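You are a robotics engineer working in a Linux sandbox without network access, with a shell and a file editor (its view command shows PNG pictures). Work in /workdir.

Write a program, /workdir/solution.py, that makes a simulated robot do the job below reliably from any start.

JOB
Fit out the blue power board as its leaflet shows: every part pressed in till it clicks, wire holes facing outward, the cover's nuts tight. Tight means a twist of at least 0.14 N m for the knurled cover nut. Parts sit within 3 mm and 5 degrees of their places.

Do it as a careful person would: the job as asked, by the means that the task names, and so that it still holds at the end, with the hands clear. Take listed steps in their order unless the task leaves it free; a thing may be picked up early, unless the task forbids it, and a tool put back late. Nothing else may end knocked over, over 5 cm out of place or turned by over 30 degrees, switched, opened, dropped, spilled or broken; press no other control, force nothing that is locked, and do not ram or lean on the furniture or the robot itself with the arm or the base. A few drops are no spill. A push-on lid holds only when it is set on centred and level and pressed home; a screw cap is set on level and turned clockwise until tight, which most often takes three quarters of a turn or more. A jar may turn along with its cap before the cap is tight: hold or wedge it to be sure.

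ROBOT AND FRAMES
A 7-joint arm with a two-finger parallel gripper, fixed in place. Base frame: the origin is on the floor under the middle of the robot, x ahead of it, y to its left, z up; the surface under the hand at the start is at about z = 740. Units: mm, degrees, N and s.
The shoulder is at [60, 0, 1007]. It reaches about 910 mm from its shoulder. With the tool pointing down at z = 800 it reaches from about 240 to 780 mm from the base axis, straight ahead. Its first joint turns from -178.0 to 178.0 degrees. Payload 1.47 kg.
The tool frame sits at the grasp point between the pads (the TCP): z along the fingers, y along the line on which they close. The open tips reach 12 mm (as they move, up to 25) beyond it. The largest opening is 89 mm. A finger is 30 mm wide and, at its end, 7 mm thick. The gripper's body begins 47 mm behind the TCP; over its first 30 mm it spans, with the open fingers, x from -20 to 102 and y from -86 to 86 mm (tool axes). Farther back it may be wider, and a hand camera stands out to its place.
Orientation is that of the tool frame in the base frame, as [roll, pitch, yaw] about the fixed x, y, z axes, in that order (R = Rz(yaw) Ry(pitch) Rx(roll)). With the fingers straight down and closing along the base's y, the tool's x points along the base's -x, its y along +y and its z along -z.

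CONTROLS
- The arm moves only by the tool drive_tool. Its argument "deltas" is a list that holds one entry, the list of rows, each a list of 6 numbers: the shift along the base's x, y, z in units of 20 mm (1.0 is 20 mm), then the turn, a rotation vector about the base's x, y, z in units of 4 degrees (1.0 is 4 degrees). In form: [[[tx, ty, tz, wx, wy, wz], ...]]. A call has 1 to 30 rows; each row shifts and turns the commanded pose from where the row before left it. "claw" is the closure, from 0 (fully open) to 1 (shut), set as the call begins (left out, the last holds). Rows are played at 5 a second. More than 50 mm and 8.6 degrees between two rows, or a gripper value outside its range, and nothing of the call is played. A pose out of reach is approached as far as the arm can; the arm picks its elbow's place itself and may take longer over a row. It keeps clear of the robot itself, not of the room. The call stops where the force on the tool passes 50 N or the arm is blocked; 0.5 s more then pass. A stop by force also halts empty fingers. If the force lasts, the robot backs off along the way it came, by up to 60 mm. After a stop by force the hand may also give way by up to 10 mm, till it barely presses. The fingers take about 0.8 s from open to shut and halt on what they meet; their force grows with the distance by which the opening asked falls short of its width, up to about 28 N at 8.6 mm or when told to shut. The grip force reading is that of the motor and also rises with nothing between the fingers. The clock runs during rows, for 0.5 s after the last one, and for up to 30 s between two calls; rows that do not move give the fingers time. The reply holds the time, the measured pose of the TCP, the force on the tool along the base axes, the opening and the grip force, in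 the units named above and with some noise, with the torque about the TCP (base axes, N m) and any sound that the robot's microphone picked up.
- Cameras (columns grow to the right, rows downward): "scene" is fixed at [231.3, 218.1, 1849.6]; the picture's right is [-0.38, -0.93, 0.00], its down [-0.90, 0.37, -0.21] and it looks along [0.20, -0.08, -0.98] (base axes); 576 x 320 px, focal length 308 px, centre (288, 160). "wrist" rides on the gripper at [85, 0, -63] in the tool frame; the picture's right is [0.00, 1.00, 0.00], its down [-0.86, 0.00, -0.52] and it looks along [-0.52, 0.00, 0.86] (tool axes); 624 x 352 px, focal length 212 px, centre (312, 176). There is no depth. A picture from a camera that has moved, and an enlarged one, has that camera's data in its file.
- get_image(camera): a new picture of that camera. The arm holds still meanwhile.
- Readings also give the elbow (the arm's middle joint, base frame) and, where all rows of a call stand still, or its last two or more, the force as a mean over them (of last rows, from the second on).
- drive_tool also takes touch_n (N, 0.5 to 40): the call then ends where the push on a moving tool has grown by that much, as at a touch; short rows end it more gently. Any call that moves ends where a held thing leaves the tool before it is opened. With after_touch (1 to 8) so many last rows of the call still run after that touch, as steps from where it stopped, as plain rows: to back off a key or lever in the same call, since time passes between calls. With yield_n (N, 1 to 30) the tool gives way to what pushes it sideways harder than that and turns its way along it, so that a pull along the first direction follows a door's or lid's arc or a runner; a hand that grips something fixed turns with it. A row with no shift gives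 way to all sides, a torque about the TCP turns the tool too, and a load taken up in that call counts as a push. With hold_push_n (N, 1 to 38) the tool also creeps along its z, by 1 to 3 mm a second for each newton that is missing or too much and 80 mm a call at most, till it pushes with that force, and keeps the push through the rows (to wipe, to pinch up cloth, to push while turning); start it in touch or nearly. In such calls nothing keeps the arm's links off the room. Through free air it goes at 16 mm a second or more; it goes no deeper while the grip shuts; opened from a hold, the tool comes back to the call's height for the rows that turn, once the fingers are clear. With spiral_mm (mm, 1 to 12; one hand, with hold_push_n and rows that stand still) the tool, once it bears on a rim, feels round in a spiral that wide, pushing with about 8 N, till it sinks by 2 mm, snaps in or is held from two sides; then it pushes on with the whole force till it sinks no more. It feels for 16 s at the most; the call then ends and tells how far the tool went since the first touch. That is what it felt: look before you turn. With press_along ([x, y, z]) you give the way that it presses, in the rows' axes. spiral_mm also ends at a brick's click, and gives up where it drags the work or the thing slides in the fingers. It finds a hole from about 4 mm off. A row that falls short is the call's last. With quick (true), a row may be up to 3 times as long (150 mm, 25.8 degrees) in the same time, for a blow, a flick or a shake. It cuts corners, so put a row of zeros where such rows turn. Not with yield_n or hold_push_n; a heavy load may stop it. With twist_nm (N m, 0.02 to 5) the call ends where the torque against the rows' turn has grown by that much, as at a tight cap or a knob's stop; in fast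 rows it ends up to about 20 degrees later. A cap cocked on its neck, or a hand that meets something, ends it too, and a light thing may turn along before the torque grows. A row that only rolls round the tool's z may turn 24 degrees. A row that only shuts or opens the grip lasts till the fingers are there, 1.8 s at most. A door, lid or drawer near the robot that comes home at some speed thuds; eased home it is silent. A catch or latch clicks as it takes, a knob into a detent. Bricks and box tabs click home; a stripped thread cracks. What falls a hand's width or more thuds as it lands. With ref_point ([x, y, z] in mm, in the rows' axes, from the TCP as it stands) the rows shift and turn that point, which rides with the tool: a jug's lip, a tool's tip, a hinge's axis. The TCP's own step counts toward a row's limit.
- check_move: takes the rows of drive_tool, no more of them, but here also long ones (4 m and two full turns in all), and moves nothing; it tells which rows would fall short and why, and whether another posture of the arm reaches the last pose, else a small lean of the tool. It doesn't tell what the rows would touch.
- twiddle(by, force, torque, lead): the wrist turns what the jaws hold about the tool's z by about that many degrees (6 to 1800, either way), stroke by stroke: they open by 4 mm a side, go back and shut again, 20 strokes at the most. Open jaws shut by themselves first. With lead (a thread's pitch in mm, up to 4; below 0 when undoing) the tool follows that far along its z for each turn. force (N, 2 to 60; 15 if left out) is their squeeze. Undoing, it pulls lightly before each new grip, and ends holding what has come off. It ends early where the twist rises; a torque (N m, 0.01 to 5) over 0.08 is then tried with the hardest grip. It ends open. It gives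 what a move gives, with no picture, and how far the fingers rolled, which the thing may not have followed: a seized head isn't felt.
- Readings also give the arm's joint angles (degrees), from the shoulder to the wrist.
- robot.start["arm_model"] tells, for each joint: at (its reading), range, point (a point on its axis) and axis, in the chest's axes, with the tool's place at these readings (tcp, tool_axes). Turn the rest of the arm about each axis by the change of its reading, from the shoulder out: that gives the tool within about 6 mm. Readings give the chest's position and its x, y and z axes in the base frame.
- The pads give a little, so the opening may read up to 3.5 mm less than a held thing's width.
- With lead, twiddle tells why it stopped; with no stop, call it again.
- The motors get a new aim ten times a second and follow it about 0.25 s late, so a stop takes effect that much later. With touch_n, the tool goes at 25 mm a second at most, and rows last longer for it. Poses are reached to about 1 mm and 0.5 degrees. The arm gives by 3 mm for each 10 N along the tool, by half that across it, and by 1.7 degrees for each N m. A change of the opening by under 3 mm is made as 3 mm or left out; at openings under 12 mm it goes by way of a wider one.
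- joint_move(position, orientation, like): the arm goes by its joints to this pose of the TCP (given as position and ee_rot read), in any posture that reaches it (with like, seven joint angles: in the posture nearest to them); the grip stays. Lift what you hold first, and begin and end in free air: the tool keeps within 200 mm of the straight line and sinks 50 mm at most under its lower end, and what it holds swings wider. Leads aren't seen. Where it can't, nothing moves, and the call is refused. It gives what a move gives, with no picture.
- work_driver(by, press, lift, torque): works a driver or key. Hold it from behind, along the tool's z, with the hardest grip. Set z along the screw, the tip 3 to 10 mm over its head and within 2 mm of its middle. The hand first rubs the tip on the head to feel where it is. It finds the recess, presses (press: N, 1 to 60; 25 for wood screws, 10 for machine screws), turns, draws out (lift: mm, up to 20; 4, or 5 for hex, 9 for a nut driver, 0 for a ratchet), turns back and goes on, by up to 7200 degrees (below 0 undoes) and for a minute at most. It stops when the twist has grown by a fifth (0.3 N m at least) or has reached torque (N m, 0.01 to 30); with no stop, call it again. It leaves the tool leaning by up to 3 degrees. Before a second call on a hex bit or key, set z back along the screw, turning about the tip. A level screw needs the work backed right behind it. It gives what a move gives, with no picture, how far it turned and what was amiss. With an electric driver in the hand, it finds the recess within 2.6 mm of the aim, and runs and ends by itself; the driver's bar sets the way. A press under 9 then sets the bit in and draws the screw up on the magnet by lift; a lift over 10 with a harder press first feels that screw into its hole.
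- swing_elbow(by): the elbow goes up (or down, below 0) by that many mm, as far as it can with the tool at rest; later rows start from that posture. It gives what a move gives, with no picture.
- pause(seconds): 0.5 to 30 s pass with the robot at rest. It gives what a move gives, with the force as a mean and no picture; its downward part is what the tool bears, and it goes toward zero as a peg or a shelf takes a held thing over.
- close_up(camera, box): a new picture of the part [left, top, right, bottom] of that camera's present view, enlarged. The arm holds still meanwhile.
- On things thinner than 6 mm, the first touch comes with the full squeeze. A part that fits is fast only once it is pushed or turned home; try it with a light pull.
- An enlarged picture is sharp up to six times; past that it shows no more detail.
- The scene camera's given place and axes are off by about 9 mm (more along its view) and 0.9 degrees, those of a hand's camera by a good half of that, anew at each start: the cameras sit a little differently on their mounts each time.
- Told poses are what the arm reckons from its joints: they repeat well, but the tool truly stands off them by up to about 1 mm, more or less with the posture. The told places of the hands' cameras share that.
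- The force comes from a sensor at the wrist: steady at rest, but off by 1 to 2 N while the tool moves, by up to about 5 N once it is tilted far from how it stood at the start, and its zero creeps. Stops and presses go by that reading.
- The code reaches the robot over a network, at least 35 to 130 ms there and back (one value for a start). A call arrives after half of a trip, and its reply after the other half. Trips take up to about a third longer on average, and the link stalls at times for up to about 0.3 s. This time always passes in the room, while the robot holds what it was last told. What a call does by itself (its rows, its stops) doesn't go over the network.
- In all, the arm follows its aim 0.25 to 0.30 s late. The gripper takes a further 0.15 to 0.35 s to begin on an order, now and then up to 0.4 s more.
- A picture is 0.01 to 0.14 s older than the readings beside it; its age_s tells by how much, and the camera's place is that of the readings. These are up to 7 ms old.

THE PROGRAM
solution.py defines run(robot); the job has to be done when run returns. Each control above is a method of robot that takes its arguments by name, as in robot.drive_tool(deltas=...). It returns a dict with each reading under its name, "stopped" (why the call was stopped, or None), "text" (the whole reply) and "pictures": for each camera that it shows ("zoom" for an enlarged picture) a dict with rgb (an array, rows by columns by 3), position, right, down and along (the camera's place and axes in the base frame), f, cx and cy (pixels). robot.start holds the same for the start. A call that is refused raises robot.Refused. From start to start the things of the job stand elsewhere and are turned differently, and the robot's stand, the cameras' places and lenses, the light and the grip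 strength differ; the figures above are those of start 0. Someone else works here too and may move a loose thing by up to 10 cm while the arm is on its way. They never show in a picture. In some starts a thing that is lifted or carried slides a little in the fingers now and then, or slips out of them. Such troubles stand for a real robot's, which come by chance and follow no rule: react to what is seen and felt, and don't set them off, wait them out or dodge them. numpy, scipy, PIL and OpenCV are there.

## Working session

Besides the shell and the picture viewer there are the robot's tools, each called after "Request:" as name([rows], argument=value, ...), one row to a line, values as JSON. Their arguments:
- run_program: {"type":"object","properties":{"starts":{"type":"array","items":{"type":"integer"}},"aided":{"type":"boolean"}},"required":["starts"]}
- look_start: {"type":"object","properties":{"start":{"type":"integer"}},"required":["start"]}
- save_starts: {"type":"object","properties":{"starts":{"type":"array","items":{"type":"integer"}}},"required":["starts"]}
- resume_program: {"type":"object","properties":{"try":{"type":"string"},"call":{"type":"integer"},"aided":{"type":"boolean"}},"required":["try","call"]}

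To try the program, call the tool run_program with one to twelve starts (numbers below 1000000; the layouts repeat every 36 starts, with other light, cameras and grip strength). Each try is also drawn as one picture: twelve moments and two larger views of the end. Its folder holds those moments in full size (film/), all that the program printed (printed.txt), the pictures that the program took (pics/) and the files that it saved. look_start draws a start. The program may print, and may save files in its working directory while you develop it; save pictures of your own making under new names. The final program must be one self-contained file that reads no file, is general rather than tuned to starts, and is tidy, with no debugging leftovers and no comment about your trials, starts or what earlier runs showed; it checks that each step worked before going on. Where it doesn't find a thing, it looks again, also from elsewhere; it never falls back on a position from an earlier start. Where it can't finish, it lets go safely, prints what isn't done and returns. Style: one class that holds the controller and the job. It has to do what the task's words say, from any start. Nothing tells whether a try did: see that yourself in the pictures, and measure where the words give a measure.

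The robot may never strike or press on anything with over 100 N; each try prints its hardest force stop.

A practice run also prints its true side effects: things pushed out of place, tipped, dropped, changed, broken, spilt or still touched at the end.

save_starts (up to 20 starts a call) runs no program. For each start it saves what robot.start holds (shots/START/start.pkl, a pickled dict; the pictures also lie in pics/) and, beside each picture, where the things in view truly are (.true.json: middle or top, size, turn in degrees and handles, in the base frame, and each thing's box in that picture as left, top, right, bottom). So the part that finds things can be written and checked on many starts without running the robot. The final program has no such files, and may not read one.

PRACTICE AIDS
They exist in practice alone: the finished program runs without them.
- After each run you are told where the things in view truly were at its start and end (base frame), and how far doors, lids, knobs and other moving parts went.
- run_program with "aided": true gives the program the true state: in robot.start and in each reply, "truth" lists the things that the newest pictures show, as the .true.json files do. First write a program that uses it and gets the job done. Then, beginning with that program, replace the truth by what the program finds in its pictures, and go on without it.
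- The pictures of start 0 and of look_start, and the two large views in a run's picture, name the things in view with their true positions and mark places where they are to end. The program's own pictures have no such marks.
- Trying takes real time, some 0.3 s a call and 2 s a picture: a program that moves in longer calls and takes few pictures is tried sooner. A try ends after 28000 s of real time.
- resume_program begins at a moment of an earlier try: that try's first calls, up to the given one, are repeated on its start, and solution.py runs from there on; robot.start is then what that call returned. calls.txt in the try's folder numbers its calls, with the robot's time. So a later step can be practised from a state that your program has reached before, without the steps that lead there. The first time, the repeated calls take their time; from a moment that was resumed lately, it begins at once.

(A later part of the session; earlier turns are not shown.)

```bash
cd /workdir && cat dev/src/a_geom.py dev/src/b_shape.py dev/src/c_models.py
```

```text
"""Fits out the blue power board: fuses, cover, nuts, relays, buzzer, module and terminals."""
from functools import lru_cache
from types import SimpleNamespace as Record

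import cv2
import numpy as np
from scipy import ndimage
from scipy.spatial.transform import Rotation

# ---------------------------------------------------------------- poses (4 x 4, mm and degrees)

X, Y, Z = np.eye(3)


def turn(vector):
    """The rotation matrix of a rotation vector, or of several."""
    return Rotation.from_rotvec(vector, degrees=True).as_matrix()


def turn_vector(matrix):
    return Rotation.from_matrix(matrix).as_rotvec(degrees=True)


def pose(position=(0, 0, 0), rotation=None):
    position = np.asarray(position, float)
    rotation = np.eye(3) if rotation is None else np.asarray(rotation)
    out = np.zeros(np.broadcast_shapes(position.shape[:-1], rotation.shape[:-2]) + (4, 4))
    out[..., :3, :3], out[..., :3, 3], out[..., 3, 3] = rotation, position, 1
    return out


def flat_pose(x, y, z, yaw):
    return pose((x, y, z), turn(Z * yaw))


def inverse(frame):
    return np.linalg.inv(frame)


def carry(frame, points):
    """Points of a frame, or of several frames, in the outer frame."""
    points = np.asarray(points, float)
    shift = frame[..., None, :3, 3] if frame.ndim > 2 and points.ndim > 1 else frame[..., :3, 3]
    if points.ndim == 1:
        return frame[..., :3, :3] @ points + shift
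    return points @ np.swapaxes(frame[..., :3, :3], -1, -2) + shift


def shifted(frame, shift):
    return pose(frame[..., :3, 3] + shift, frame[..., :3, :3])


def unit(vector):
    return vector / np.maximum(np.linalg.norm(vector, axis=-1, keepdims=True), 1e-9)


def length(vector):
    return np.linalg.norm(vector, axis=-1)


def angle_between(a, b):
    return np.degrees(np.arccos(np.clip(np.sum(unit(a) * unit(b), -1), -1, 1)))


def yaw_of(frame):
    return np.degrees(np.arctan2(frame[..., 1, 0], frame[..., 0, 0]))


def gap(a, b):
    """How far apart two poses are: mm and degrees."""
    return length(a[:3, 3] - b[:3, 3]), length(turn_vector(a[:3, :3] @ b[:3, :3].T))


def aligning(a, b):
    """The smallest rotation that takes direction a to direction b."""
    return turn(unit(np.cross(a, b)) * angle_between(a, b))


# ---------------------------------------------------------------- shapes
# A shape is a list of sample points on its edges and of the boxes that fill it. A row of edge
# samples holds: point, tangent, the two faces' normals, fillet radius, kind, length stood for.

CREASE, LIMB, MARK, PIN = range(4)


def edge(a, b, n1, n2, step, kind=CREASE, fillet=0.0):
    a, b = np.asarray(a, float), np.asarray(b, float)
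    count = max(1, int(round(length(b - a) / step + 0.013)))
    points = a + (b - a) * ((np.arange(count) + 0.5) / count)[:, None]
    rest = np.r_[unit(b - a), n1, n2, fillet, kind, length(b - a) / count]
    return np.c_[points, np.tile(rest, (count, 1))]


def box_edges(low, high, step, fillet=0.0, floor=True, corner=0.0):
    """The edges of a box; without the floor's if it grows out of something."""
    ends = np.array([low, high], float) + np.array([[fillet], [-fillet]])
    rows = []
    for along in range(3):
        i, j = (along + 1) % 3, (along + 2) % 3
        for si in (0, 1):
            for sj in (0, 1):
                if along == 2 and corner or not floor and (i == 2 and not si or j == 2 and not sj):
                    continue
                a, b = ends[0].copy(), ends[1].copy()
                a[i] = b[i] = ends[si, i]
                a[j] = b[j] = ends[sj, j]
                a[along] += corner
                b[along] -= corner
                rows.append(edge(a, b, np.eye(3)[i] * (2 * si - 1), np.eye(3)[j] * (2 * sj - 1),
                                 step, CREASE, fillet))
    return np.vstack(rows)


def outline(corners, normal, step, kind=MARK, closed=True):
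    """A line drawn on a face, or the rim of a thin blade, which shows from both sides."""
    corners, normal = np.asarray(corners, float), np.asarray(normal, float)
    pairs = list(zip(corners, np.roll(corners, -1, 0)))[:None if closed else -1]
    other = -normal if kind == PIN else normal
    return np.vstack([edge(a, b, normal, other, step, kind) for a, b in pairs])


def rectangle(x, y, z, wide, deep, step):
    signs = np.array([(-1, -1), (1, -1), (1, 1), (-1, 1)]) / 2
    return outline([(x + a * wide, y + b * deep, z) for a, b in signs], Z, step)


def circle(x, y, z, radius, step, normal=Z, rim=False, fillet=0.0):
    count = max(8, int(round(2 * np.pi * round(radius) / step)))
    a = np.arange(count) * 2 * np.pi / count
    out = np.c_[np.cos(a), np.sin(a), np.zeros(count)]
    face = np.tile(normal, (count, 1))
    points = np.array([x, y, z]) + out * (radius - fillet) - face * fillet
    rest = np.tile([fillet, CREASE if rim else MARK, 2 * np.pi * radius / count], (count, 1))
    return np.c_[points, np.cross(Z, out), face, out if rim else face, rest]


def cylinder_edges(x, y, z0, z1, radius, step, fillet=0.0, floor=True):
    rows = [circle(x, y, z1, radius, step, Z, True, fillet)]
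    if floor:
        rows.append(circle(x, y, z0, radius, step, -Z, True, fillet))
    for a in np.arange(0, 360, 15):
        at = np.array([x, y, 0]) + turn(Z * a)[:, 0] * radius
        rows.append(edge(at + Z * (z0 + fillet), at + Z * (z1 - fillet), turn(Z * (a - 7.5))[:, 0],
                         turn(Z * (a + 7.5))[:, 0], step, LIMB))
    return np.vstack(rows)


def block(x, y, z0, z1, wide, deep):
    return [(x - wide / 2, y - deep / 2, z0), (x + wide / 2, y + deep / 2, z1)]


def disc_blocks(x, y, z0, z1, radius):
    """Boxes that together nearly fill a cylinder."""
    return [block(x, y, z0, z1, 2 * radius * np.cos(a), 2 * radius * np.sin(a))
            for a in np.radians([20, 45, 70])]


def make_shape(rows, boxes, **extra):
    rows = np.vstack(rows)
    return Record(points=rows[:, :3], tangent=rows[:, 3:6], n1=rows[:, 6:9], n2=rows[:, 9:12],
                  fillet=rows[:, 12], kind=rows[:, 13].astype(int), span=rows[:, 14],
                  boxes=np.array(boxes, float).reshape(-1, 2, 3), **extra)


def hidden(points, eye, boxes, shrink=0.25):
    """Which points lie behind or in one of the boxes, seen from the eye."""
    if not len(boxes) or not len(points):
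        return np.zeros(len(points), bool)
    ray = (eye - points).astype(np.float32)
    ray[np.abs(ray) < 1e-6] = 1e-6
    near = np.zeros((len(points), len(boxes)), np.float32)
    far = np.ones_like(near)
    for k in range(3):
        a = (boxes[:, 0, k] + shrink - points[:, k, None]).astype(np.float32) / ray[:, k, None]
        b = (boxes[:, 1, k] - shrink - points[:, k, None]).astype(np.float32) / ray[:, k, None]
        near, far = np.maximum(near, np.minimum(a, b)), np.minimum(far, np.maximum(a, b))
    return (near < far).any(1)


def seen_edges(shape, eye):
    """The edge samples that show from the eye (shape's frame): index, point, is it a contour."""
    ray = unit(eye - shape.points)
    f1, f2 = np.sum(shape.n1 * ray, 1), np.sum(shape.n2 * ray, 1)
    contour = f1 * f2 <= 0
    shown = np.maximum(f1, f2) > np.where(shape.kind == MARK, 0.2, 0)
    shown &= (contour | (shape.kind != LIMB)) & (np.abs(np.sum(shape.tangent * ray, 1)) < 0.96)
    index = np.flatnonzero(shown)
    middle = unit(shape.n1[index] + shape.n2[index])
    side = unit(np.cross(ray[index], shape.tangent[index]))
    side *= np.sign(np.sum(side * middle, 1))[:, None]
    fillet = shape.fillet[index, None]
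    points = shape.points[index] + np.where(contour[index, None], side, middle) * fillet
    clear = ~hidden(shape.points[index] + (shape.n1[index] + shape.n2[index]) * fillet, eye, shape.boxes)
    return index[clear], points[clear], contour[index[clear]]


# ---------------------------------------------------------------- the kit
# The board's frame lies on the table under its middle, with x along the rows as the leaflet shows
# them and y toward the relays. A part's frame is in the middle of its body's underside, and has
# the board's axes once the part is fitted.

TABLE = 740.0
FUSE_SEATS = [(-86 + 24 * k, 0, 17.0) for k in range(6)]
RELAY_SEATS = [(-98 + 46 * k, 47, 21.1) for k in range(4)]
BUZZER_SEAT, MODULE_SEAT = (100, -8, 16.6), (94, 42, 17.3)
TERMINAL_SEATS = {6: (-90, -48, 16.2), 2: (-45, -48, 16.2), 4: (-2, -48, 16.2), 3: (42, -48, 16.2),
                  5: (90, -48, 16.2)}
STUDS, STUD_TOP, SHOULDER = (-113, 61), 50.0, 33.6
POCKETS = {3: (-52, -35), 2: (0, -35), 4: (52, -35), 6: (-42, 12), 5: (42, 12)}
TRAY_TOP, POCKET_TOP = 6.0, 15.0


def solid_shape(solids, rows, step, extra=(), **more):
    """A shape of boxes, each with the options of its edges, and of further edges and boxes."""
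    edges = [box_edges(*box, step, **options) for box, options in solids]
    return make_shape(edges + rows, [box for box, _ in solids] + list(extra), **more)


def board_shape():
    solids = [(block(0, 0, 0, 6, 256, 146), dict(corner=7, fillet=0.5)),
              (block(0, 0, 6, 7.6, 246, 136), dict(corner=2, floor=False))]
    sockets = [(seat, 30) for seat in RELAY_SEATS] + [(seat, 21) for seat in FUSE_SEATS]
    for (x, y, z), wide in sockets + [(MODULE_SEAT, 38), (BUZZER_SEAT, 21.7)]:
        solids.append((block(x, y, 7.6, z, wide, wide), dict(fillet=0.3)))
    rows = [rectangle(x, y + side, z, 1.7, 6.0, 3) for x, y, z in FUSE_SEATS for side in (-4.6, 4.6)]
    for poles, (x, y, z) in TERMINAL_SEATS.items():
        solids.append((block(x, y, 7.6, z, 5.08 * poles + 7.3, 12.4), {}))
        rows.append(rectangle(x, y, z, 5.08 * poles + 3.5, 8.6, 3))
    rows += [cylinder_edges(x, 0, SHOULDER, STUD_TOP, 2.5, 3, 0.8, False) for x in STUDS]
    rows += [circle(x, y, 9.2, 2.9, 2) for x in (-117, 117) for y in (-62, 62)]
    posts = [box for x in STUDS for box in disc_blocks(x, 0, 7.6, SHOULDER, 4.7) + disc_blocks(x, 0, 7, STUD_TOP, 2.5)]
    return solid_shape(solids, rows, 3, posts, size=(256, 146))


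def tray_shape(size, nests):
    solids = [(block(0, 0, 0, TRAY_TOP, *size), dict(corner=7, fillet=0.5))]
    solids += [(block(x, y, TRAY_TOP, z, wide + 7.2, deep + 7.2), dict(floor=False)) for x, y, z, wide, deep in nests]
    return solid_shape(solids, [rectangle(*nest, 3) for nest in nests], 3, size=size, nests=nests)


def part_shape(solids, rows, step, extra=(), body=None):
    shape = solid_shape(solids, rows, step, extra)
    shape.body = np.array(body or solids[0][0], float)
    pick = np.array([(i, j, k) for i in (0, 1) for j in (0, 1) for k in (0, 1)])
    shape.corners = np.vstack([box[pick, range(3)] for box in shape.boxes])
    shape.middle = (shape.corners.min(0) + shape.corners.max(0)) / 2
    shape.core = shape.body[0] + (shape.body[1] - shape.body[0]) * (0.18 + 0.64 * pick)
    shape.radius = length(shape.corners - shape.middle).max()
    shape.pins = -shape.corners[:, 2].min()
    return shape


def blade(x, y, along, wide, long, tip, taper):
    bends = [(-wide, 0), (-wide, taper - long), (-tip, -long), (tip, -long), (wide, taper - long), (wide, 0)]
    return outline([(x, y, 0) + along * a / 2 + Z * z for a, z in bends], np.cross(along, Z), 1.5, PIN, False)


def fuse_shape():
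    solids = [(block(0, 0, 0, 10, 4.3, 18.5), dict(fillet=0.3)), (block(0, 0, 10, 12.3, 5.6, 19.1), dict(fillet=0.3))]
    blades = [blade(0, y, Y, 5.1, 6.6, 3.2, 1.6) for y in (-4.7, 4.7)]
    return part_shape(solids, blades, 1.5, [block(0, 0, -6.6, 0, 0.45, 14.5)], block(0, 0, 0, 12.3, 5, 19))


def relay_shape():
    spots = [(-8.5, 0, Y), (8.5, 0, Y), (0, 8, X), (0, -8, Y)]
    rows = [rectangle(0, -10.15, 25, 22, 3.2, 1.5)] + [blade(x, y, way, 6.5, 11, 4.5, 1.3) for x, y, way in spots]
    return part_shape([(block(0, 0, 0, 25, 28, 28), dict(fillet=1.1))], rows, 2, [block(0, -1.4, -11, -10.6, 18, 20)])


def terminal_shape(poles):
    long = 3.8 + 5.08 * poles
    solids = [(block(0, 0, 0, 14, long, 15), dict(fillet=0.7)), (block(0, 2, -6.6, 0, long - 1.8, 7.1), {})]
    tip = outline([(a * (long / 2 - 1.9), 2 + b * 2.55, -7.9) for a, b in ((-1, -1), (1, -1), (1, 1), (-1, 1))], -Z, 1.5)
    return part_shape(solids, [tip], 1.5, [block(0, 2, -7.9, -6.6, long - 3.8, 5.1)])


def module_shape():
    fins = [(block(4.69 * k, 3.55, 10.2, 22.15, 1.5, 32.7), dict(floor=False)) for k in range(-4, 5)]
    pins = [cylinder_edges(x, y, -5.9, 0, 1, 1.5) for x, y in ((-12, 12), (-12, -12), (12, 5), (12, -5))]
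    return part_shape([(block(0, 0, 0, 10.2, 40, 40), dict(fillet=0.85))] + fins, pins, 2.5,
                      [block(0, 0, -5.9, -5.5, 26, 26)], block(0, 0, 0, 22.15, 40, 40))


def buzzer_shape():
    rows = [cylinder_edges(0, 0, 0, 15, 11.9, 2, 0.9), circle(0, 0, 15, 2, 1.5)]
    rows += [cylinder_edges(x, 0, -6, 0, 0.8, 1.5) for x in (-6, 6)]
    return part_shape([], rows, 2, disc_blocks(0, 0, 0, 15, 11.9) + [block(0, 0, -6, -5.6, 13.6, 1.6)],
                      block(0, 0, 0, 15, 19, 19))


def nut_shape():
    rows = [cylinder_edges(0, 0, 3.4, 12.4, 11.06, 2), circle(0, 0, 12.4, 2.5, 1.5), circle(0, 0, 0, 2.5, 1.5, -Z),
            cylinder_edges(0, 0, 0, 3.4, 5.5, 2)]
    return part_shape([], rows, 2, disc_blocks(0, 0, 3.4, 12.4, 11.06) + disc_blocks(0, 0, 0, 3.4, 5.5),
                      block(0, 0, 3.4, 12.4, 18, 18))


def cover_shape():
    rim = outline([(-97, -17, 15), (97, -17, 15), (97, 17, 15), (-97, 17, 15)], Z, 3, PIN)
    holes = [circle(x, 0, 15, 3, 1) for x in (-87, 87)]
    shape = part_shape([], [rim] + holes, 3, [block(0, 0, 0, 15, 194, 34)], block(0, 0, 0, 15, 194, 34))
    shape.kind[:] = MARK
    return shape


BOARD = board_shape()
SMALL_TRAY = tray_shape((170, 216), [(-60 + 24 * k, -82, 13.6, 1.7, 15.8) for k in range(6)]
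                        + [(x, y, POCKET_TOP, 2.7 + 5.08 * poles, 7.8) for poles, (x, y) in POCKETS.items()])
RELAY_TRAY = tray_shape((152, 200), [(x, y, 18, 22.6, 24.5) for x in (-38, 38) for y in (-70, -5)]
                        + [(-38, 62.5, 13.5, 28, 28), (38, 62.5, 13.5, 15.8, 3.6)])
FUSE, RELAY, MODULE, BUZZER, NUT, COVER = (fuse_shape(), relay_shape(), module_shape(), buzzer_shape(), nut_shape(),
                                           cover_shape())
TERMINALS = {poles: terminal_shape(poles) for poles in TERMINAL_SEATS}


# ---------------------------------------------------------------- the hand, in the tool's frame

def tip_of(opening):
    """How far the fingertips reach beyond the TCP; they move on an arc."""
    return np.sqrt(55 ** 2 - (opening / 2 - 9) ** 2) - 29.9


@lru_cache(maxsize=256)
def hand_boxes(opening):
    half, tip = opening / 2, tip_of(opening)
    side = [(15.7, half, half + 7, tip - 40, tip), (10.5, half + 7, half + 13, tip - 40, tip - 10.5),
            (18, half + 2, half + 20, tip - 55, tip - 38), (18, min(half, 14), half + 36, -77, tip - 54)]
    boxes = [[(-x, min(s * a, s * b), z0), (x, max(s * a, s * b), z1)] for x, a, b, z0, z1 in side for s in (-1, 1)]
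    return np.array(boxes + [[(-20, -52, -77), (20, 52, -50)]])


@lru_cache(maxsize=256)
def hand_points(opening):
    """Points all over the hand, the camera and the flange."""
    rear = [[(45, -24, -105), (104, 24, -48)], [(-38, -52, -150), (38, 52, -77)], [(-42, -42, -250), (42, 42, -150)]]
    return np.vstack([box_points(box, 2.4 if k < 4 else 5 if k < 8 else 10)
                      for k, box in enumerate(list(hand_boxes(opening)) + rear)])


def box_points(box, step):
    """Points on the faces of a box."""
    low, high = np.asarray(box, float)
    lines = [np.linspace(a, b, max(2, int(np.ceil((b - a) / step)) + 1)) for a, b in zip(low, high)]
    points = np.stack(np.meshgrid(*lines), -1).reshape(-1, 3)
    return points[((points == low) | (points == high)).any(1)]


def finger_shape(opening):
    """Those edges of the fingers that stand out against what lies behind them."""
    half, tip, rows = opening / 2, tip_of(opening), []
    for s in (-1, 1):
        rows += [edge((-14.6, s * half, tip - 32), (-14.6, s * half, tip - 5), -X, -s * Y, 1.5),
                 edge((-11, s * half, tip - 0.6), (11, s * half, tip - 0.6), Z, -s * Y, 1.5),
                 edge((15.7, s * (half + 6.9), tip - 9), (15.7, s * (half + 6.9), tip - 4), X, s * Y, 1),
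                 edge((14.7, s * (half + 2.5), tip - 0.4), (14.7, s * (half + 5.5), tip - 0.4), X, Z, 1)]
    return make_shape(rows, [])
```

```bash
cd /workdir && cat dev/src/d_view.py dev/src/e_search.py
```

```text
# ---------------------------------------------------------------- pictures and edge fitting

def camera_pose(picture):
    axes = Rotation.from_matrix(np.c_[picture["right"], picture["down"], picture["along"]])
    return pose(picture["position"], axes.as_matrix())


def make_view(picture, opening, tool, mount):
    """A picture of the hand camera, with the tool's pose and the camera's true place on the tool."""
    rgb = np.asarray(picture["rgb"], np.uint8)
    soft = cv2.GaussianBlur(rgb.astype(np.float32), (0, 0), 0.9)
    level = cv2.GaussianBlur(soft.mean(2), (0, 0), 2.0)[..., None] + 25
    dx = cv2.Sobel(soft, cv2.CV_32F, 1, 0, scale=1 / 8) / level
    dy = cv2.Sobel(soft, cv2.CV_32F, 0, 1, scale=1 / 8) / level
    grain = max(0.002, float(np.percentile(length(dx[::3, ::3]), 35)))
    return Record(rgb=rgb, soft=soft, dx=dx, dy=dy, grain=grain, tool=tool, camera=tool @ mount,
                  opening=opening, f=float(picture["f"]), size=np.array(rgb.shape[1::-1]),
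                  centre=np.array([picture["cx"], picture["cy"]]) - 0.5, screens=[])


def project(view, points):
    """Pixels and depths of points of the base frame."""
    local = (points - view.camera[:3, 3]) @ view.camera[:3, :3]
    depth = np.maximum(local[..., 2], 1.0)
    return local[..., :2] / depth[..., None] * view.f + view.centre, depth


def rays(view, pixels):
    local = (np.asarray(pixels, float) - view.centre) / view.f
    return unit(np.concatenate([local, np.ones(local.shape[:-1] + (1,))], -1)) @ view.camera[:3, :3].T


def on_level(view, pixels, z):
    """Where the rays of these pixels meet the level z."""
    ray, eye = rays(view, pixels), view.camera[:3, 3]
    return eye + ray * ((z - eye[2]) / np.minimum(ray[..., 2], -1e-3))[..., None]


def sample(image, pixels):
    pixels = np.asarray(pixels, np.float32)
    flat = pixels.reshape(1, -1, 2) if pixels.ndim != 3 else pixels
    if not flat.size:
        return np.zeros(pixels.shape[:-1] + image.shape[2:], image.dtype)
    out = cv2.remap(image, flat[..., 0], flat[..., 1], cv2.INTER_LINEAR, borderMode=cv2.BORDER_REPLICATE)
    return out.reshape(pixels.shape[:-1] + image.shape[2:])


def in_sight(view, points, margin=3, hand=True):
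    """Which points are in the picture and neither behind the hand nor behind a known thing."""
    pixels, depth = project(view, points)
    good = (depth > 20) & ((pixels > margin) & (pixels < view.size - 1 - margin)).all(-1)
    screens = view.screens + [(view.tool, hand_boxes(round(view.opening, 1)))] * hand
    for frame, boxes in screens:
        back = inverse(frame)
        good[good] = ~hidden(carry(back, points[good]), carry(back, view.camera[:3, 3]), boxes)
    return good


def find_edges(view, shape, frame, reach, hand=True):
    """Looks up to reach mm to both sides of each edge sample for the edge in the picture."""
    eye = view.camera[:3, 3]
    index, points, contour = seen_edges(shape, carry(inverse(frame), eye))
    points = carry(frame, points)
    good = in_sight(view, points, hand=hand)
    index, points, contour = index[good], points[good], contour[good]
    across = unit(np.cross(points - eye, shape.tangent[index] @ frame[:3, :3].T))
    found = Record(index=index, points=points, across=across, contour=contour,
                   offset=np.zeros(len(index)), strength=np.zeros(len(index)), pixel=np.ones(len(index)))
    if not len(index):
        return found
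    pixels, _ = project(view, points)
    normal = unit((across @ view.camera[:3, :3])[:, :2])
    scale = np.sum((project(view, points + 0.1 * across)[0] - pixels) * normal, 1) / 0.1
    half = int(np.ceil(max(2.0, reach * np.median(scale)))) + 1
    steps = np.arange(-half, half + 1)
    line = pixels[:, None] + steps[:, None] * normal[:, None]
    dx, dy = sample(view.dx, line), sample(view.dy, line)
    nx, ny = normal[:, 0, None, None], normal[:, 1, None, None]
    power = length(dx * nx + dy * ny)
    clean = np.maximum(power - 1.5 * length(dx * ny - dy * nx) - 1.5 * view.grain, 0)[:, 1:-1]
    peak = (power[:, 1:-1] >= power[:, :-2]) & (power[:, 1:-1] > power[:, 2:])
    strength = peak * clean / (clean + 0.012)
    best = np.argmax(strength * np.exp(-(steps[1:-1] / (0.8 * half)) ** 2), 1)
    row = np.arange(len(best))
    a, b, c = power[row, best], power[row, best + 1], power[row, best + 2]
    fine = np.clip(0.5 * (a - c) / np.minimum(a - 2 * b + c, -1e-9), -0.5, 0.5)
    found.offset, found.strength, found.pixel = (steps[best + 1] + fine) / scale, strength[row, best], 1 / scale
    return found


def edge_weights(found, shape, reach):
    width = np.maximum(0.35 * reach, 0.6 * found.pixel)
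    return (found.strength * shape.span[found.index] / (1 + (found.offset / width) ** 2) ** 2
            / (found.pixel ** 2 + 0.1 ** 2) * 0.1)


def levers(found, about):
    """How each edge sample moves across itself with a shift (mm) and a turn (degrees)."""
    return np.c_[found.across, np.radians(np.cross(found.points - about, found.across))]


def moved(frame, change):
    return pose(frame[:3, 3] + change[:3], turn(change[3:6]) @ frame[:3, :3])


def fit_shape(views, shape, frame, reaches=(2.5, 1.5, 0.8, 0.5), spread=(9, 9, 9, 20, 20, 20),
              axes=np.eye(3), slack=0.4):
    """Fits a shape's pose to the edges of the views. It stays near the given pose, within about
    spread (mm, degrees, along axes); each view may be off by slack mm, as the arm is."""
    first, count = frame, len(views)
    both = np.kron(np.eye(2), axes)
    prior = np.zeros((6 + 3 * count,) * 2)
    prior[:6, :6] = both @ np.diag(1 / np.square(np.asarray(spread, float))) @ both.T
    prior[6:, 6:] = np.eye(3 * count) / (slack if count > 1 else 0.001) ** 2
    drift = np.zeros((count, 3))
    for reach in reaches:
        away = np.r_[frame[:3, 3] - first[:3, 3], turn_vector(frame[:3, :3] @ first[:3, :3].T), drift.ravel()]
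        matrix, vector = prior.copy(), -prior @ away
        for k, view in enumerate(views):
            found = find_edges(view, shape, shifted(frame, drift[k]), reach)
            rows = np.zeros((len(found.index), len(vector)))
            rows[:, :6], rows[:, 6 + 3 * k:9 + 3 * k] = levers(found, frame[:3, 3]), found.across
            weighted = rows.T * edge_weights(found, shape, reach)
            matrix += weighted @ rows
            vector += weighted @ found.offset
        change = np.linalg.solve(matrix, vector)
        frame, drift = moved(frame, change), drift + change[6:].reshape(-1, 3)
    return frame, drift


def fit_mount(views, mount):
    """The camera's true place on the tool, from pictures of the fingers at different openings."""
    shapes = [finger_shape(view.opening) for view in views]
    tries = np.mgrid[-10:10.1, -10:10.1, -22:22.1:2].reshape(3, -1).T @ mount[:3, :3].T
    score = 0
    for view, shape in zip(views, shapes):
        view.camera = view.tool @ mount
        power = np.minimum(np.hypot(length(view.dx), length(view.dy)), 0.08)
        dark = cv2.erode(view.soft.max(2), np.ones((5, 5), np.uint8)) < 90
        pixels = project(view, carry(view.tool, shape.points - tries[:, None]))[0]
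        score = score + sample(cv2.GaussianBlur(power * dark, (0, 0), 2.0), pixels).mean(1)
    mount = shifted(mount, tries[np.argmax(score)])
    for reach in (2.0, 1.5, 1.0, 0.7, 0.5, 0.4, 0.3):
        matrix, vector, strength = np.diag([0.1] * 3 + [1.0] * 3), np.zeros(6), []
        for view, shape in zip(views, shapes):
            view.camera = view.tool @ mount
            found = find_edges(view, shape, view.tool, reach, hand=False)
            rows = -levers(found, view.camera[:3, 3]) @ np.kron(np.eye(2), view.tool[:3, :3])
            weighted = rows.T * edge_weights(found, shape, reach)
            matrix, vector = matrix + weighted @ rows, vector + weighted @ found.offset
            strength += list(found.strength * (np.abs(found.offset) < 0.15))
        mount = moved(mount, np.linalg.solve(matrix, vector))
    return mount, np.mean(strength)


# ---------------------------------------------------------------- searching for a part's pose

BINS = 8


def edge_maps(view, centre, radius, cell):
    """A patch about the centre, one pixel to a cell (mm): nearness of edges, for each direction."""
    middle, depth = project(view, centre)
    zoom = view.f / depth * cell
    half = int(radius / cell)
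    tensor = [np.sum(a * b, 2) for a, b in ((view.dx, view.dx), (view.dy, view.dy), (view.dx, view.dy))]
    power = np.sqrt(tensor[0] + tensor[1])
    ridge = cv2.morphologyEx(power, cv2.MORPH_TOPHAT, np.ones((7, 7), np.uint8))
    ridge = np.maximum(ridge - 2 * view.grain, 0)
    ridge = ridge / (ridge + 0.012)
    direction = np.arctan2(2 * tensor[2], tensor[0] - tensor[1])
    warp = np.array([[zoom, 0, middle[0] - half * zoom], [0, zoom, middle[1] - half * zoom]])
    grow = np.ones((max(1, int(round(zoom))),) * 2, np.uint8)

    def cut(image):
        return cv2.warpAffine(image.astype(np.float32), warp, (2 * half + 1,) * 2,
                              flags=cv2.INTER_LINEAR | cv2.WARP_INVERSE_MAP, borderValue=0.3)

    maps = []
    for k in range(BINS):
        layer = ridge * np.clip((np.cos(direction - 2 * np.pi * k / BINS) - 0.3) / 0.5, 0, 1)
        layer = cut(cv2.dilate(cv2.blur(layer, (2, 2)), grow))
        near = cv2.dilate(layer, np.ones((3, 3), np.uint8))
        maps.append(np.maximum(layer, np.maximum(0.8 * near, 0.45 * cv2.dilate(near, np.ones((3, 3), np.uint8)))))
    return maps, cut, middle, zoom, half


@lru_cache(maxsize=None)
def sphere_points(count):
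    k = np.arange(count) + 0.5
    z, a = 1 - 2 * k / count, np.pi * (1 + 5 ** 0.5) * k
    return np.c_[np.sqrt(1 - z * z) * np.cos(a), np.sqrt(1 - z * z) * np.sin(a), z]


def edge_worth(shape, index, contour):
    kind = shape.kind[index]
    return shape.span[index] * np.where(kind == PIN, 1.3, np.where(contour | (kind == MARK), 1.0, 0.5))


def aspects(shape, count=56):
    """For many directions of view, a fixed number of the edge samples that show, with their worth."""
    if not hasattr(shape, "aspects"):
        picks, worths = [], []
        for way in sphere_points(400):
            index, _, contour = seen_edges(shape, shape.middle + way * 160)
            total = np.cumsum(edge_worth(shape, index, contour))
            picks.append(index[np.searchsorted(total, (np.arange(count) + 0.5) / count * total[-1])])
            worths.append(total[-1])
        shape.aspects = np.array(picks), np.array(worths)
    return shape.aspects


def coarse_poses(patches, shape, rotations, places, keep):
    """Tries each rotation with the shape's middle at each place, and returns the best poses."""
    picks, worths = aspects(shape)
    centre = places.mean(0)
    total = np.zeros((len(rotations), len(places)), np.float32)
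    for view, stack, middle, zoom, half in patches:
        size = 2 * half + 1
        eye = unit(view.camera[:3, 3] - centre)
        aspect = np.argmax(eye @ rotations @ sphere_points(400).T, 1)
        index = picks[aspect]
        points = centre + (shape.points[index] - shape.middle) @ np.swapaxes(rotations, 1, 2)
        pixels = project(view, points)[0]
        way = project(view, points + shape.tangent[index] @ np.swapaxes(rotations, 1, 2))[0] - pixels
        layer = np.round((np.arctan2(way[..., 1], way[..., 0]) / np.pi + 0.5) * BINS).astype(int) % BINS
        inner = project(view, centre + (shape.core - shape.middle) @ np.swapaxes(rotations, 1, 2))[0]
        shifts = np.round((project(view, places)[0] - project(view, centre)[0]) / zoom / 2).astype(int) * 2
        shifts, which = np.unique(shifts[:, 1] * size + shifts[:, 0], return_inverse=True)

        def gather(spots, layers):
            cell = np.round((spots - middle) / zoom).astype(int) + half
            cell = ((layers * size + cell[..., 1]) * size + cell[..., 0]).astype(np.int32)
            return np.stack([stack.take(cell + shift, mode="clip").mean(1) for shift in shifts], 1)

        score = (gather(pixels, layer) - 0.3) * (worths[aspect] / worths.mean())[:, None] ** 0.5
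        total += (score + 0.6 * gather(inner, BINS))[:, which]
    lowest = ((shape.corners - shape.middle) @ rotations[:, 2].T).min(0)[:, None] + places[:, 2]
    return total, lowest


def best_poses(total, shape, rotations, places, keep):
    poses = []
    for flat in np.argsort(-total, axis=None)[:1500]:
        r, p = np.unravel_index(flat, total.shape)
        frame = pose(places[p] - rotations[r] @ shape.middle, rotations[r])
        if all(length(places[p] - q) > 4.5 or np.trace(rotations[r] @ other[:3, :3].T) < 2.86 for other, q, _ in poses):
            poses.append((frame, places[p], total[r, p]))
            if len(poses) == keep:
                break
    return [(score, frame) for frame, _, score in poses]


def edge_support(views, shape, frame, drift=None):
    """How well a pose explains the edges: a score to compare poses by, and the share that is found."""
    score, hit, all_ = 0.0, 0.0, 1e-6
    for k, view in enumerate(views):
        found = find_edges(view, shape, frame if drift is None else shifted(frame, drift[k]), 0.7)
        match = found.strength * np.exp(-(found.offset / np.maximum(0.45, 1.2 * found.pixel)) ** 2)
        worth = edge_worth(shape, found.index, found.contour)
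        score += worth @ (match - 0.3)
        hit, all_ = hit + worth @ match, all_ + worth.sum()
    return score / len(views), hit / all_


def rest_rotations(ups, step):
    return np.array([turn(Z * yaw) @ (aligning(up, Z) if up[2] > -0.99 else turn(X * 180))
                     for up in np.array(ups, float) for yaw in np.arange(0, 360, step)])


def grid_places(centre, radius, levels, step=1.5):
    line = np.arange(-radius, radius + 0.1, step)
    return np.array([(centre[0] + a, centre[1] + b, z) for a in line for b in line for z in levels
                     if a * a + b * b <= radius * radius + 1])
```

```bash
cd /workdir && cat dev/src/f_arm.py dev/src/m_control.py dev/exp1.py dev/build.py dev/tools.py dev/show.py
```

```text
# ---------------------------------------------------------------- the arm's kinematics

DOWN = np.diag([1.0, -1.0, -1.0])


def hand_down(yaw):
    """The fingers straight down, with the camera toward that bearing."""
    return turn(Z * yaw) @ DOWN


def bearing_of(point):
    return np.degrees(np.arctan2(point[..., 1], point[..., 0]))


def wrapped(angle):
    return (angle + 180) % 360 - 180


def arm_record(start):
    model = start["arm_model"]
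    chest = pose(start["chest position"], np.array(start["chest axes"], float).T)
    return Record(at=np.array(model["at"]), limits=np.array(model["range"]), points=carry(chest, model["point"]),
                  axes=unit(np.array(model["axis"]) @ chest[:3, :3].T),
                  tool=chest @ pose(model["tcp"], Rotation.from_matrix(np.array(model["tool_axes"]).T).as_matrix()))


def forward(arm, joints):
    """For rows of joint angles: the tool's poses, and each joint's point and axis."""
    frame, points, axes = np.tile(np.eye(4), (len(joints), 1, 1)), [], []
    for k in range(7):
        points.append(carry(frame, arm.points[k]))
        axes.append(frame[:, :3, :3] @ arm.axes[k])
        rotation = turn((joints[:, k, None] - arm.at[k]) * arm.axes[k])
        frame = frame @ pose(arm.points[k] - rotation @ arm.points[k], rotation)
    return frame @ arm.tool, np.stack(points, 1), np.stack(axes, 1)


def postures(arm, tools):
    """Joint angles with the elbow up for these tool poses, and which of them the arm takes with ease."""
    wrist = tools[:, :3, 3] - 247 * tools[:, :3, 2]
    bearing = bearing_of(wrist)
    local = np.swapaxes(turn(Z * bearing[:, None]), 1, 2) @ tools[:, :3, :3]
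    joints = np.tile([0.0, 0, 0, 125, 0, 55, 0], (len(tools), 1))
    joints[:, 0] = bearing
    joints[:, 6] = -np.degrees(np.arctan2(local[:, 1, 0] + local[:, 0, 1], local[:, 0, 0] - local[:, 1, 1]))
    freedom = np.array([1, 1, 0.02, 1, 0.6, 1, 1])
    for step in range(30):
        frame, points, axes = forward(arm, joints)
        twist = np.radians(turn_vector(tools[:, :3, :3] @ np.swapaxes(frame[:, :3, :3], 1, 2)))
        error = np.c_[tools[:, :3, 3] - frame[:, :3, 3], 200 * twist]
        if step == 29 or length(error).max() < 0.2:
            break
        rows = np.concatenate([np.cross(axes, frame[:, None, :3, 3] - points), 200 * axes], 2) * freedom[:, None]
        square = np.swapaxes(rows, 1, 2) @ rows + np.eye(6) * 150
        change = np.degrees(rows @ np.linalg.solve(square, error[..., None]))[..., 0] * freedom
        joints += change * np.minimum(1, 25 / (np.abs(change).max(1, keepdims=True) + 1e-9))
        joints[:, 3] = np.maximum(joints[:, 3], 30)
    joints[:, 6] = wrapped(joints[:, 6])
    room = np.minimum(joints - arm.limits[:, 0], arm.limits[:, 1] - joints).min(1)
    return joints, (length(error) < 1.5) & (room > 5) & (np.abs(joints[:, 4]) < 110)


def bent_to(arm, joints, position):
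    """The posture with the same wrist that has the TCP at this position."""
    joints = joints.copy()
    for _ in range(12):
        frame, points, axes = forward(arm, joints[None])
        rows = np.cross(axes[0], frame[0, :3, 3] - points[0])[[0, 1, 3]]
        change = np.linalg.solve(rows @ rows.T + np.eye(3) * 900, rows @ (position - frame[0, :3, 3]))
        joints[[0, 1, 3]] += np.clip(np.degrees(change), -15, 15)
        joints = np.clip(joints, arm.limits[:, 0] + 2, arm.limits[:, 1] - 2)
    return joints


def joint_route(arm, first, last, depth=3):
    """Postures that lead to the last one, so that the TCP keeps near an even arc round the base."""
    a, middle, b = forward(arm, np.array([first, (first + last) / 2, last]))[0][:, :3, 3]
    wanted = (a + b) / 2
    wanted[:2] *= (length(a[:2]) + length(b[:2])) / 2 / length(wanted[:2])
    if depth == 0 or length(middle - wanted) < 35 and middle[2] > wanted[2] - 12 and np.abs(last - first)[0] < 70:
        return [last]
    via = bent_to(arm, (first + last) / 2, wanted)
    return joint_route(arm, first, via, depth - 1) + joint_route(arm, via, last, depth - 1)


def viewing_pose(mount, eye, point, yaw):
    """The tool's pose, with its camera side toward that bearing, that has the camera look at a point."""
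    back = (eye - point) @ turn(Z * yaw)
    rotation = turn(Z * yaw) @ turn(Y * np.clip(np.degrees(np.arctan2(back[0], back[2])) - 26, -42, 45)) @ DOWN
    return pose(eye - rotation @ mount[:3, 3], rotation)


def survey_stations():
    """Camera places and the points that they look at, to and fro over the table."""
    rings = [(340, 420, (-50, -25, 0, 25, 50)), (490, 500, (46, 23, 0, -23, -46)),
             (630, 560, (-45, -27, -9, 9, 27, 45)), (780, 600, (36, 18, 0, -18, -36))]
    for reach, stand, bearings in rings:
        for bearing in bearings:
            way = turn(Z * bearing)[:, 0]
            eye = way * stand + Z * (TABLE + 335)
            eye[1] = np.clip(eye[1], -350, 350)
            yield eye, way * reach + Z * TABLE, bearing


class Trouble(Exception):
    """A step didn't work out; it may be tried again."""


class BoardFitter:
    """The controller and the job."""

    def __init__(self, robot):
        self.robot = robot
        self.arm = arm_record(robot.start)
        self.note(robot.start)
        self.lens = robot.start["pictures"]["wrist"]
        self.told = inverse(self.tool) @ camera_pose(self.lens)
        self.mount = self.told

    # ------------------------------------------------------------ moving

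    def note(self, reply):
        self.reply = reply
        self.tool = pose(reply["position"], Rotation.from_euler("xyz", reply["ee_rot"], degrees=True).as_matrix())
        self.joints = np.array(reply["joint angles"], float)
        self.opening = float(reply["grip_width"])
        self.force = np.array(reply.get("mean force", reply["wrist_force"]), float)
        return reply

    def play(self, rows, **options):
        """Plays rows given in mm and degrees."""
        rows = np.array(rows, float).reshape(-1, 6) / (20, 20, 20, 4, 4, 4)
        return self.note(self.robot.drive_tool(deltas=[rows.tolist()], **options))

    def line(self, target, pace=30.0, rest=0, **options):
        """Goes straight to a pose, by pace mm a row at most; tells whether it got through."""
        way = np.r_[target[:3, 3] - self.tool[:3, 3], turn_vector(target[:3, :3] @ self.tool[:3, :3].T)]
        count = int(max(1, np.ceil(length(way[:3]) / pace), np.ceil(length(way[3:]) / 7)))
        rows = [way / count] * count + [np.zeros(6)] * rest
        for first in range(0, len(rows), 30):
            if self.play(rows[first:first + 30], **options)["stopped"]:
                return False
        return True

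    def shift(self, way, pace=30.0, **options):
        return self.line(shifted(self.tool, way), pace, **options)

    def settle(self, target, within=0.35, tries=4):
        """Makes up for what the arm falls short of a pose close by."""
        for _ in range(tries):
            off, turned = gap(self.tool, target)
            if off < within and turned < 0.5:
                break
            self.line(target, 10)

    def grip(self, opening, rows=5):
        self.play(np.zeros((rows, 6)), claw=float(np.clip(1 - opening / 88.8, 0, 1)))

    def swing(self, target, joints):
        angles = Rotation.from_matrix(target[:3, :3]).as_euler("xyz", degrees=True)
        return self.note(self.robot.joint_move(position=target[:3, 3].tolist(), orientation=angles.tolist(),
                                               like=joints.tolist()))

    # ------------------------------------------------------------ seeing

    def picture(self, point=None, zoom=1.0):
        """A view of the hand camera, enlarged about a point."""
        if zoom <= 1:
            picture = self.robot.get_image(camera="wrist")["pictures"]["wrist"]
        else:
            size = np.array(self.lens["rgb"].shape[1::-1])
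            local = carry(inverse(self.tool @ self.mount), point)
            middle = local[:2] / local[2] * self.lens["f"] + (self.lens["cx"], self.lens["cy"])
            span = np.round(size / zoom)
            corner = np.clip(np.round(middle - span / 2), 0, size - span)
            box = [int(value) for value in (*corner, *(corner + span))]
            picture = self.robot.close_up(camera="wrist", box=box)["pictures"]["zoom"]
        self.lastpic=picture
        return make_view(picture, self.opening, self.tool, self.mount)

def pack(v): return dict(png=cv2.imencode('.png',v.rgb)[1],tool=v.tool,camera=v.camera,f=v.f,centre=v.centre,opening=v.opening)
def run(robot):
    s=Exp(robot); truth={}
    def learn(r):
        for t in r.get('truth',[]) or []: truth[(t['name'],round(t['centre'][0]/8),round(t['centre'][1]/8)) if 'nut' in t['name'] else t['name']]=t
    learn(robot.start); cu=robot.close_up
    def close_up(**k): r=cu(**k); learn(r); return r
    s.robot=Record(close_up=close_up,**{k:getattr(robot,k) for k in('drive_tool','joint_move','get_image','Refused')})
    s.save=lambda *a:None
    s.calib(); V=[]
    for eye,point,yaw in survey_stations():
        s.go(viewing_pose(s.mount,eye,point,yaw)); V.append(pack(s.picture(point,2)))
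    pickle.dump(dict(views=V,truth=list(truth.values()),mount=s.mount),open('survey.pkl','wb')); print(len(truth))
import glob,sys
src=''.join(open(f).read() for f in sorted(glob.glob('/workdir/dev/src/*.py')))
open('/workdir/dev/lib.py','w').write(src)
extra=''.join(open(f).read() for f in sys.argv[1:] if f!='final')
if len(sys.argv)>1: open('/workdir/solution.py','w').write(src+extra)
import sys,pickle,glob,os,time; sys.path.insert(0,'/workdir/dev')
from lib import *
np.set_printoptions(suppress=True,precision=2,linewidth=170)
def draw(view,shape,frame,img=None,color=(255,0,255),up=1,gain=1.6,hand=True):
    if img is None:
        img=(255*(view.rgb/255.)**(1/gain)).astype(np.uint8); img=cv2.resize(img,None,fx=up,fy=up,interpolation=cv2.INTER_CUBIC)
    idx,p,c=seen_edges(shape,carry(inverse(frame),view.camera[:3,3])); P=carry(frame,p); g=in_sight(view,P,hand=hand)
    T=shape.tangent[idx]@frame[:3,:3].T*shape.span[idx,None]*.22
    for a,b in zip(project(view,(P-T)[g])[0],project(view,(P+T)[g])[0]):
        cv2.line(img,tuple((((a+.5)*up-.5)*16).astype(int).tolist()),tuple((((b+.5)*up-.5)*16).astype(int).tolist()),color,1,cv2.LINE_AA,4)
    return img
def grid(imgs,out,cols=3,scale=1,labels=None):
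    h=max(i.shape[0] for i in imgs); w=max(i.shape[1] for i in imgs)
    M=np.zeros((h*((len(imgs)+cols-1)//cols),w*cols,3),np.uint8)
    for k,i in enumerate(imgs):
        i=np.ascontiguousarray(i)
        if labels: cv2.putText(i,str(labels[k]),(3,14),cv2.FONT_HERSHEY_SIMPLEX,.45,(255,255,0),1,cv2.LINE_AA)
        M[k//cols*h:k//cols*h+i.shape[0],k%cols*w:k%cols*w+i.shape[1]]=i
    if scale!=1: M=cv2.resize(M,None,fx=scale,fy=scale,interpolation=cv2.INTER_AREA)
    cv2.imwrite(out,M[...,::-1])
def fitdims(groups,builder,P,free,reaches=(3,2,1.5,1,.7,.5,.4,.4),mount=None,fitmount=False,slack=.5,spread=(9,9,9,9,9,9),hand=True):
    """groups: list of dict(views,frame,arg); P dict of params (updated)"""
    for reach in reaches:
        nv=sum(len(g['views']) for g in groups); n0=len(free)+6; n=n0+6*len(groups)+3*nv
        H=np.zeros((n,n)); b=np.zeros(n); k=n0+6*len(groups); tot=[]
        H[np.arange(len(free)),np.arange(len(free))]+=1/1.**2
        H[len(free):n0,len(free):n0]+=np.eye(6)*(.01 if fitmount else 1e9)
        for gi,g in enumerate(groups):
            sh=builder(P,*g.get('arg',())); g.setdefault('drift',np.zeros((len(g['views']),3))); g.setdefault('f0',g['frame'])
            D=[]
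            for f in free:
                s2=builder({**P,f:P[f]+1e-4},*g.get('arg',())); D.append((s2.points+unit(s2.n1+s2.n2)*s2.fillet[:,None]-sh.points-unit(sh.n1+sh.n2)*sh.fillet[:,None])/1e-4 if len(s2.points)==len(sh.points) else 0*sh.points)
            D=np.array(D).reshape(len(free),len(sh.points),3)
            o=n0+6*gi; pr=1/np.square(np.array(g.get('spread',spread),float)); H[o:o+6,o:o+6]+=np.diag(pr)
            b[o:o+6]-=pr*np.r_[g['frame'][:3,3]-g['f0'][:3,3],turn_vector(g['frame'][:3,:3]@g['f0'][:3,:3].T)]
            for vi,v in enumerate(g['views']):
                if mount is not None: v.camera=v.tool@mount
                fd=find_edges(v,sh,shifted(g['frame'],g['drift'][vi]),reach,hand=hand)
                J=np.zeros((len(fd.index),n)); J[:,:len(free)]=np.einsum('fnk,nk->nf',D[:,fd.index],fd.across@g['frame'][:3,:3])
                J[:,len(free):n0]=-levers(fd,v.camera[:3,3])@np.kron(np.eye(2),v.tool[:3,:3])
                J[:,o:o+6]=levers(fd,g['frame'][:3,3]); J[:,k:k+3]=fd.across
                w=edge_weights(fd,sh,reach); H+=(J.T*w)@J; b+=(J.T*w)@fd.offset
                sl=g.get('slack',slack); H[k:k+3,k:k+3]+=np.eye(3)/sl**2; b[k:k+3]-=g['drift'][vi]/sl**2; k+=3; tot+=list(fd.offset[fd.strength>.3])
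        x=np.linalg.solve(H,b); k=n0+6*len(groups)
        for i,f in enumerate(free): P[f]+=x[i]
        if mount is not None: mount=moved(mount,x[len(free):n0])
        for gi,g in enumerate(groups):
            g['frame']=moved(g['frame'],x[n0+6*gi:n0+6*gi+6]); m=len(g['views']); g['drift']+=x[k:k+3*m].reshape(-1,3); k+=3*m
    print('med res',np.median(np.abs(tot)).round(3),{f:round(float(P[f]),2) for f in free})
    return mount
MOUNT = pose((85.49, 0, -63.24), np.c_[Y, (-0.8556, 0, -0.5177), (-0.5177, 0, 0.8556)])
def load(path,mount,opening=88.8):
    p=pickle.load(open(path,'rb'))['pic']; return make_view(p,opening,camera_pose(p)@inverse(MOUNT),mount)
import sys,glob; sys.path.insert(0,'/workdir/dev')
import cv2,numpy as np
from tools import grid
d=sorted(glob.glob(f'/workdir/runs/{sys.argv[1]}*'))[-1]; fs=[]
for p in sys.argv[2:]: fs+=sorted(glob.glob(f'{d}/{p}*.png'))
grid([cv2.imread(f)[::-1,::-1,::-1] for f in fs],'/workdir/pics/a.png',3,labels=[f.split('/')[-1] for f in fs])
```

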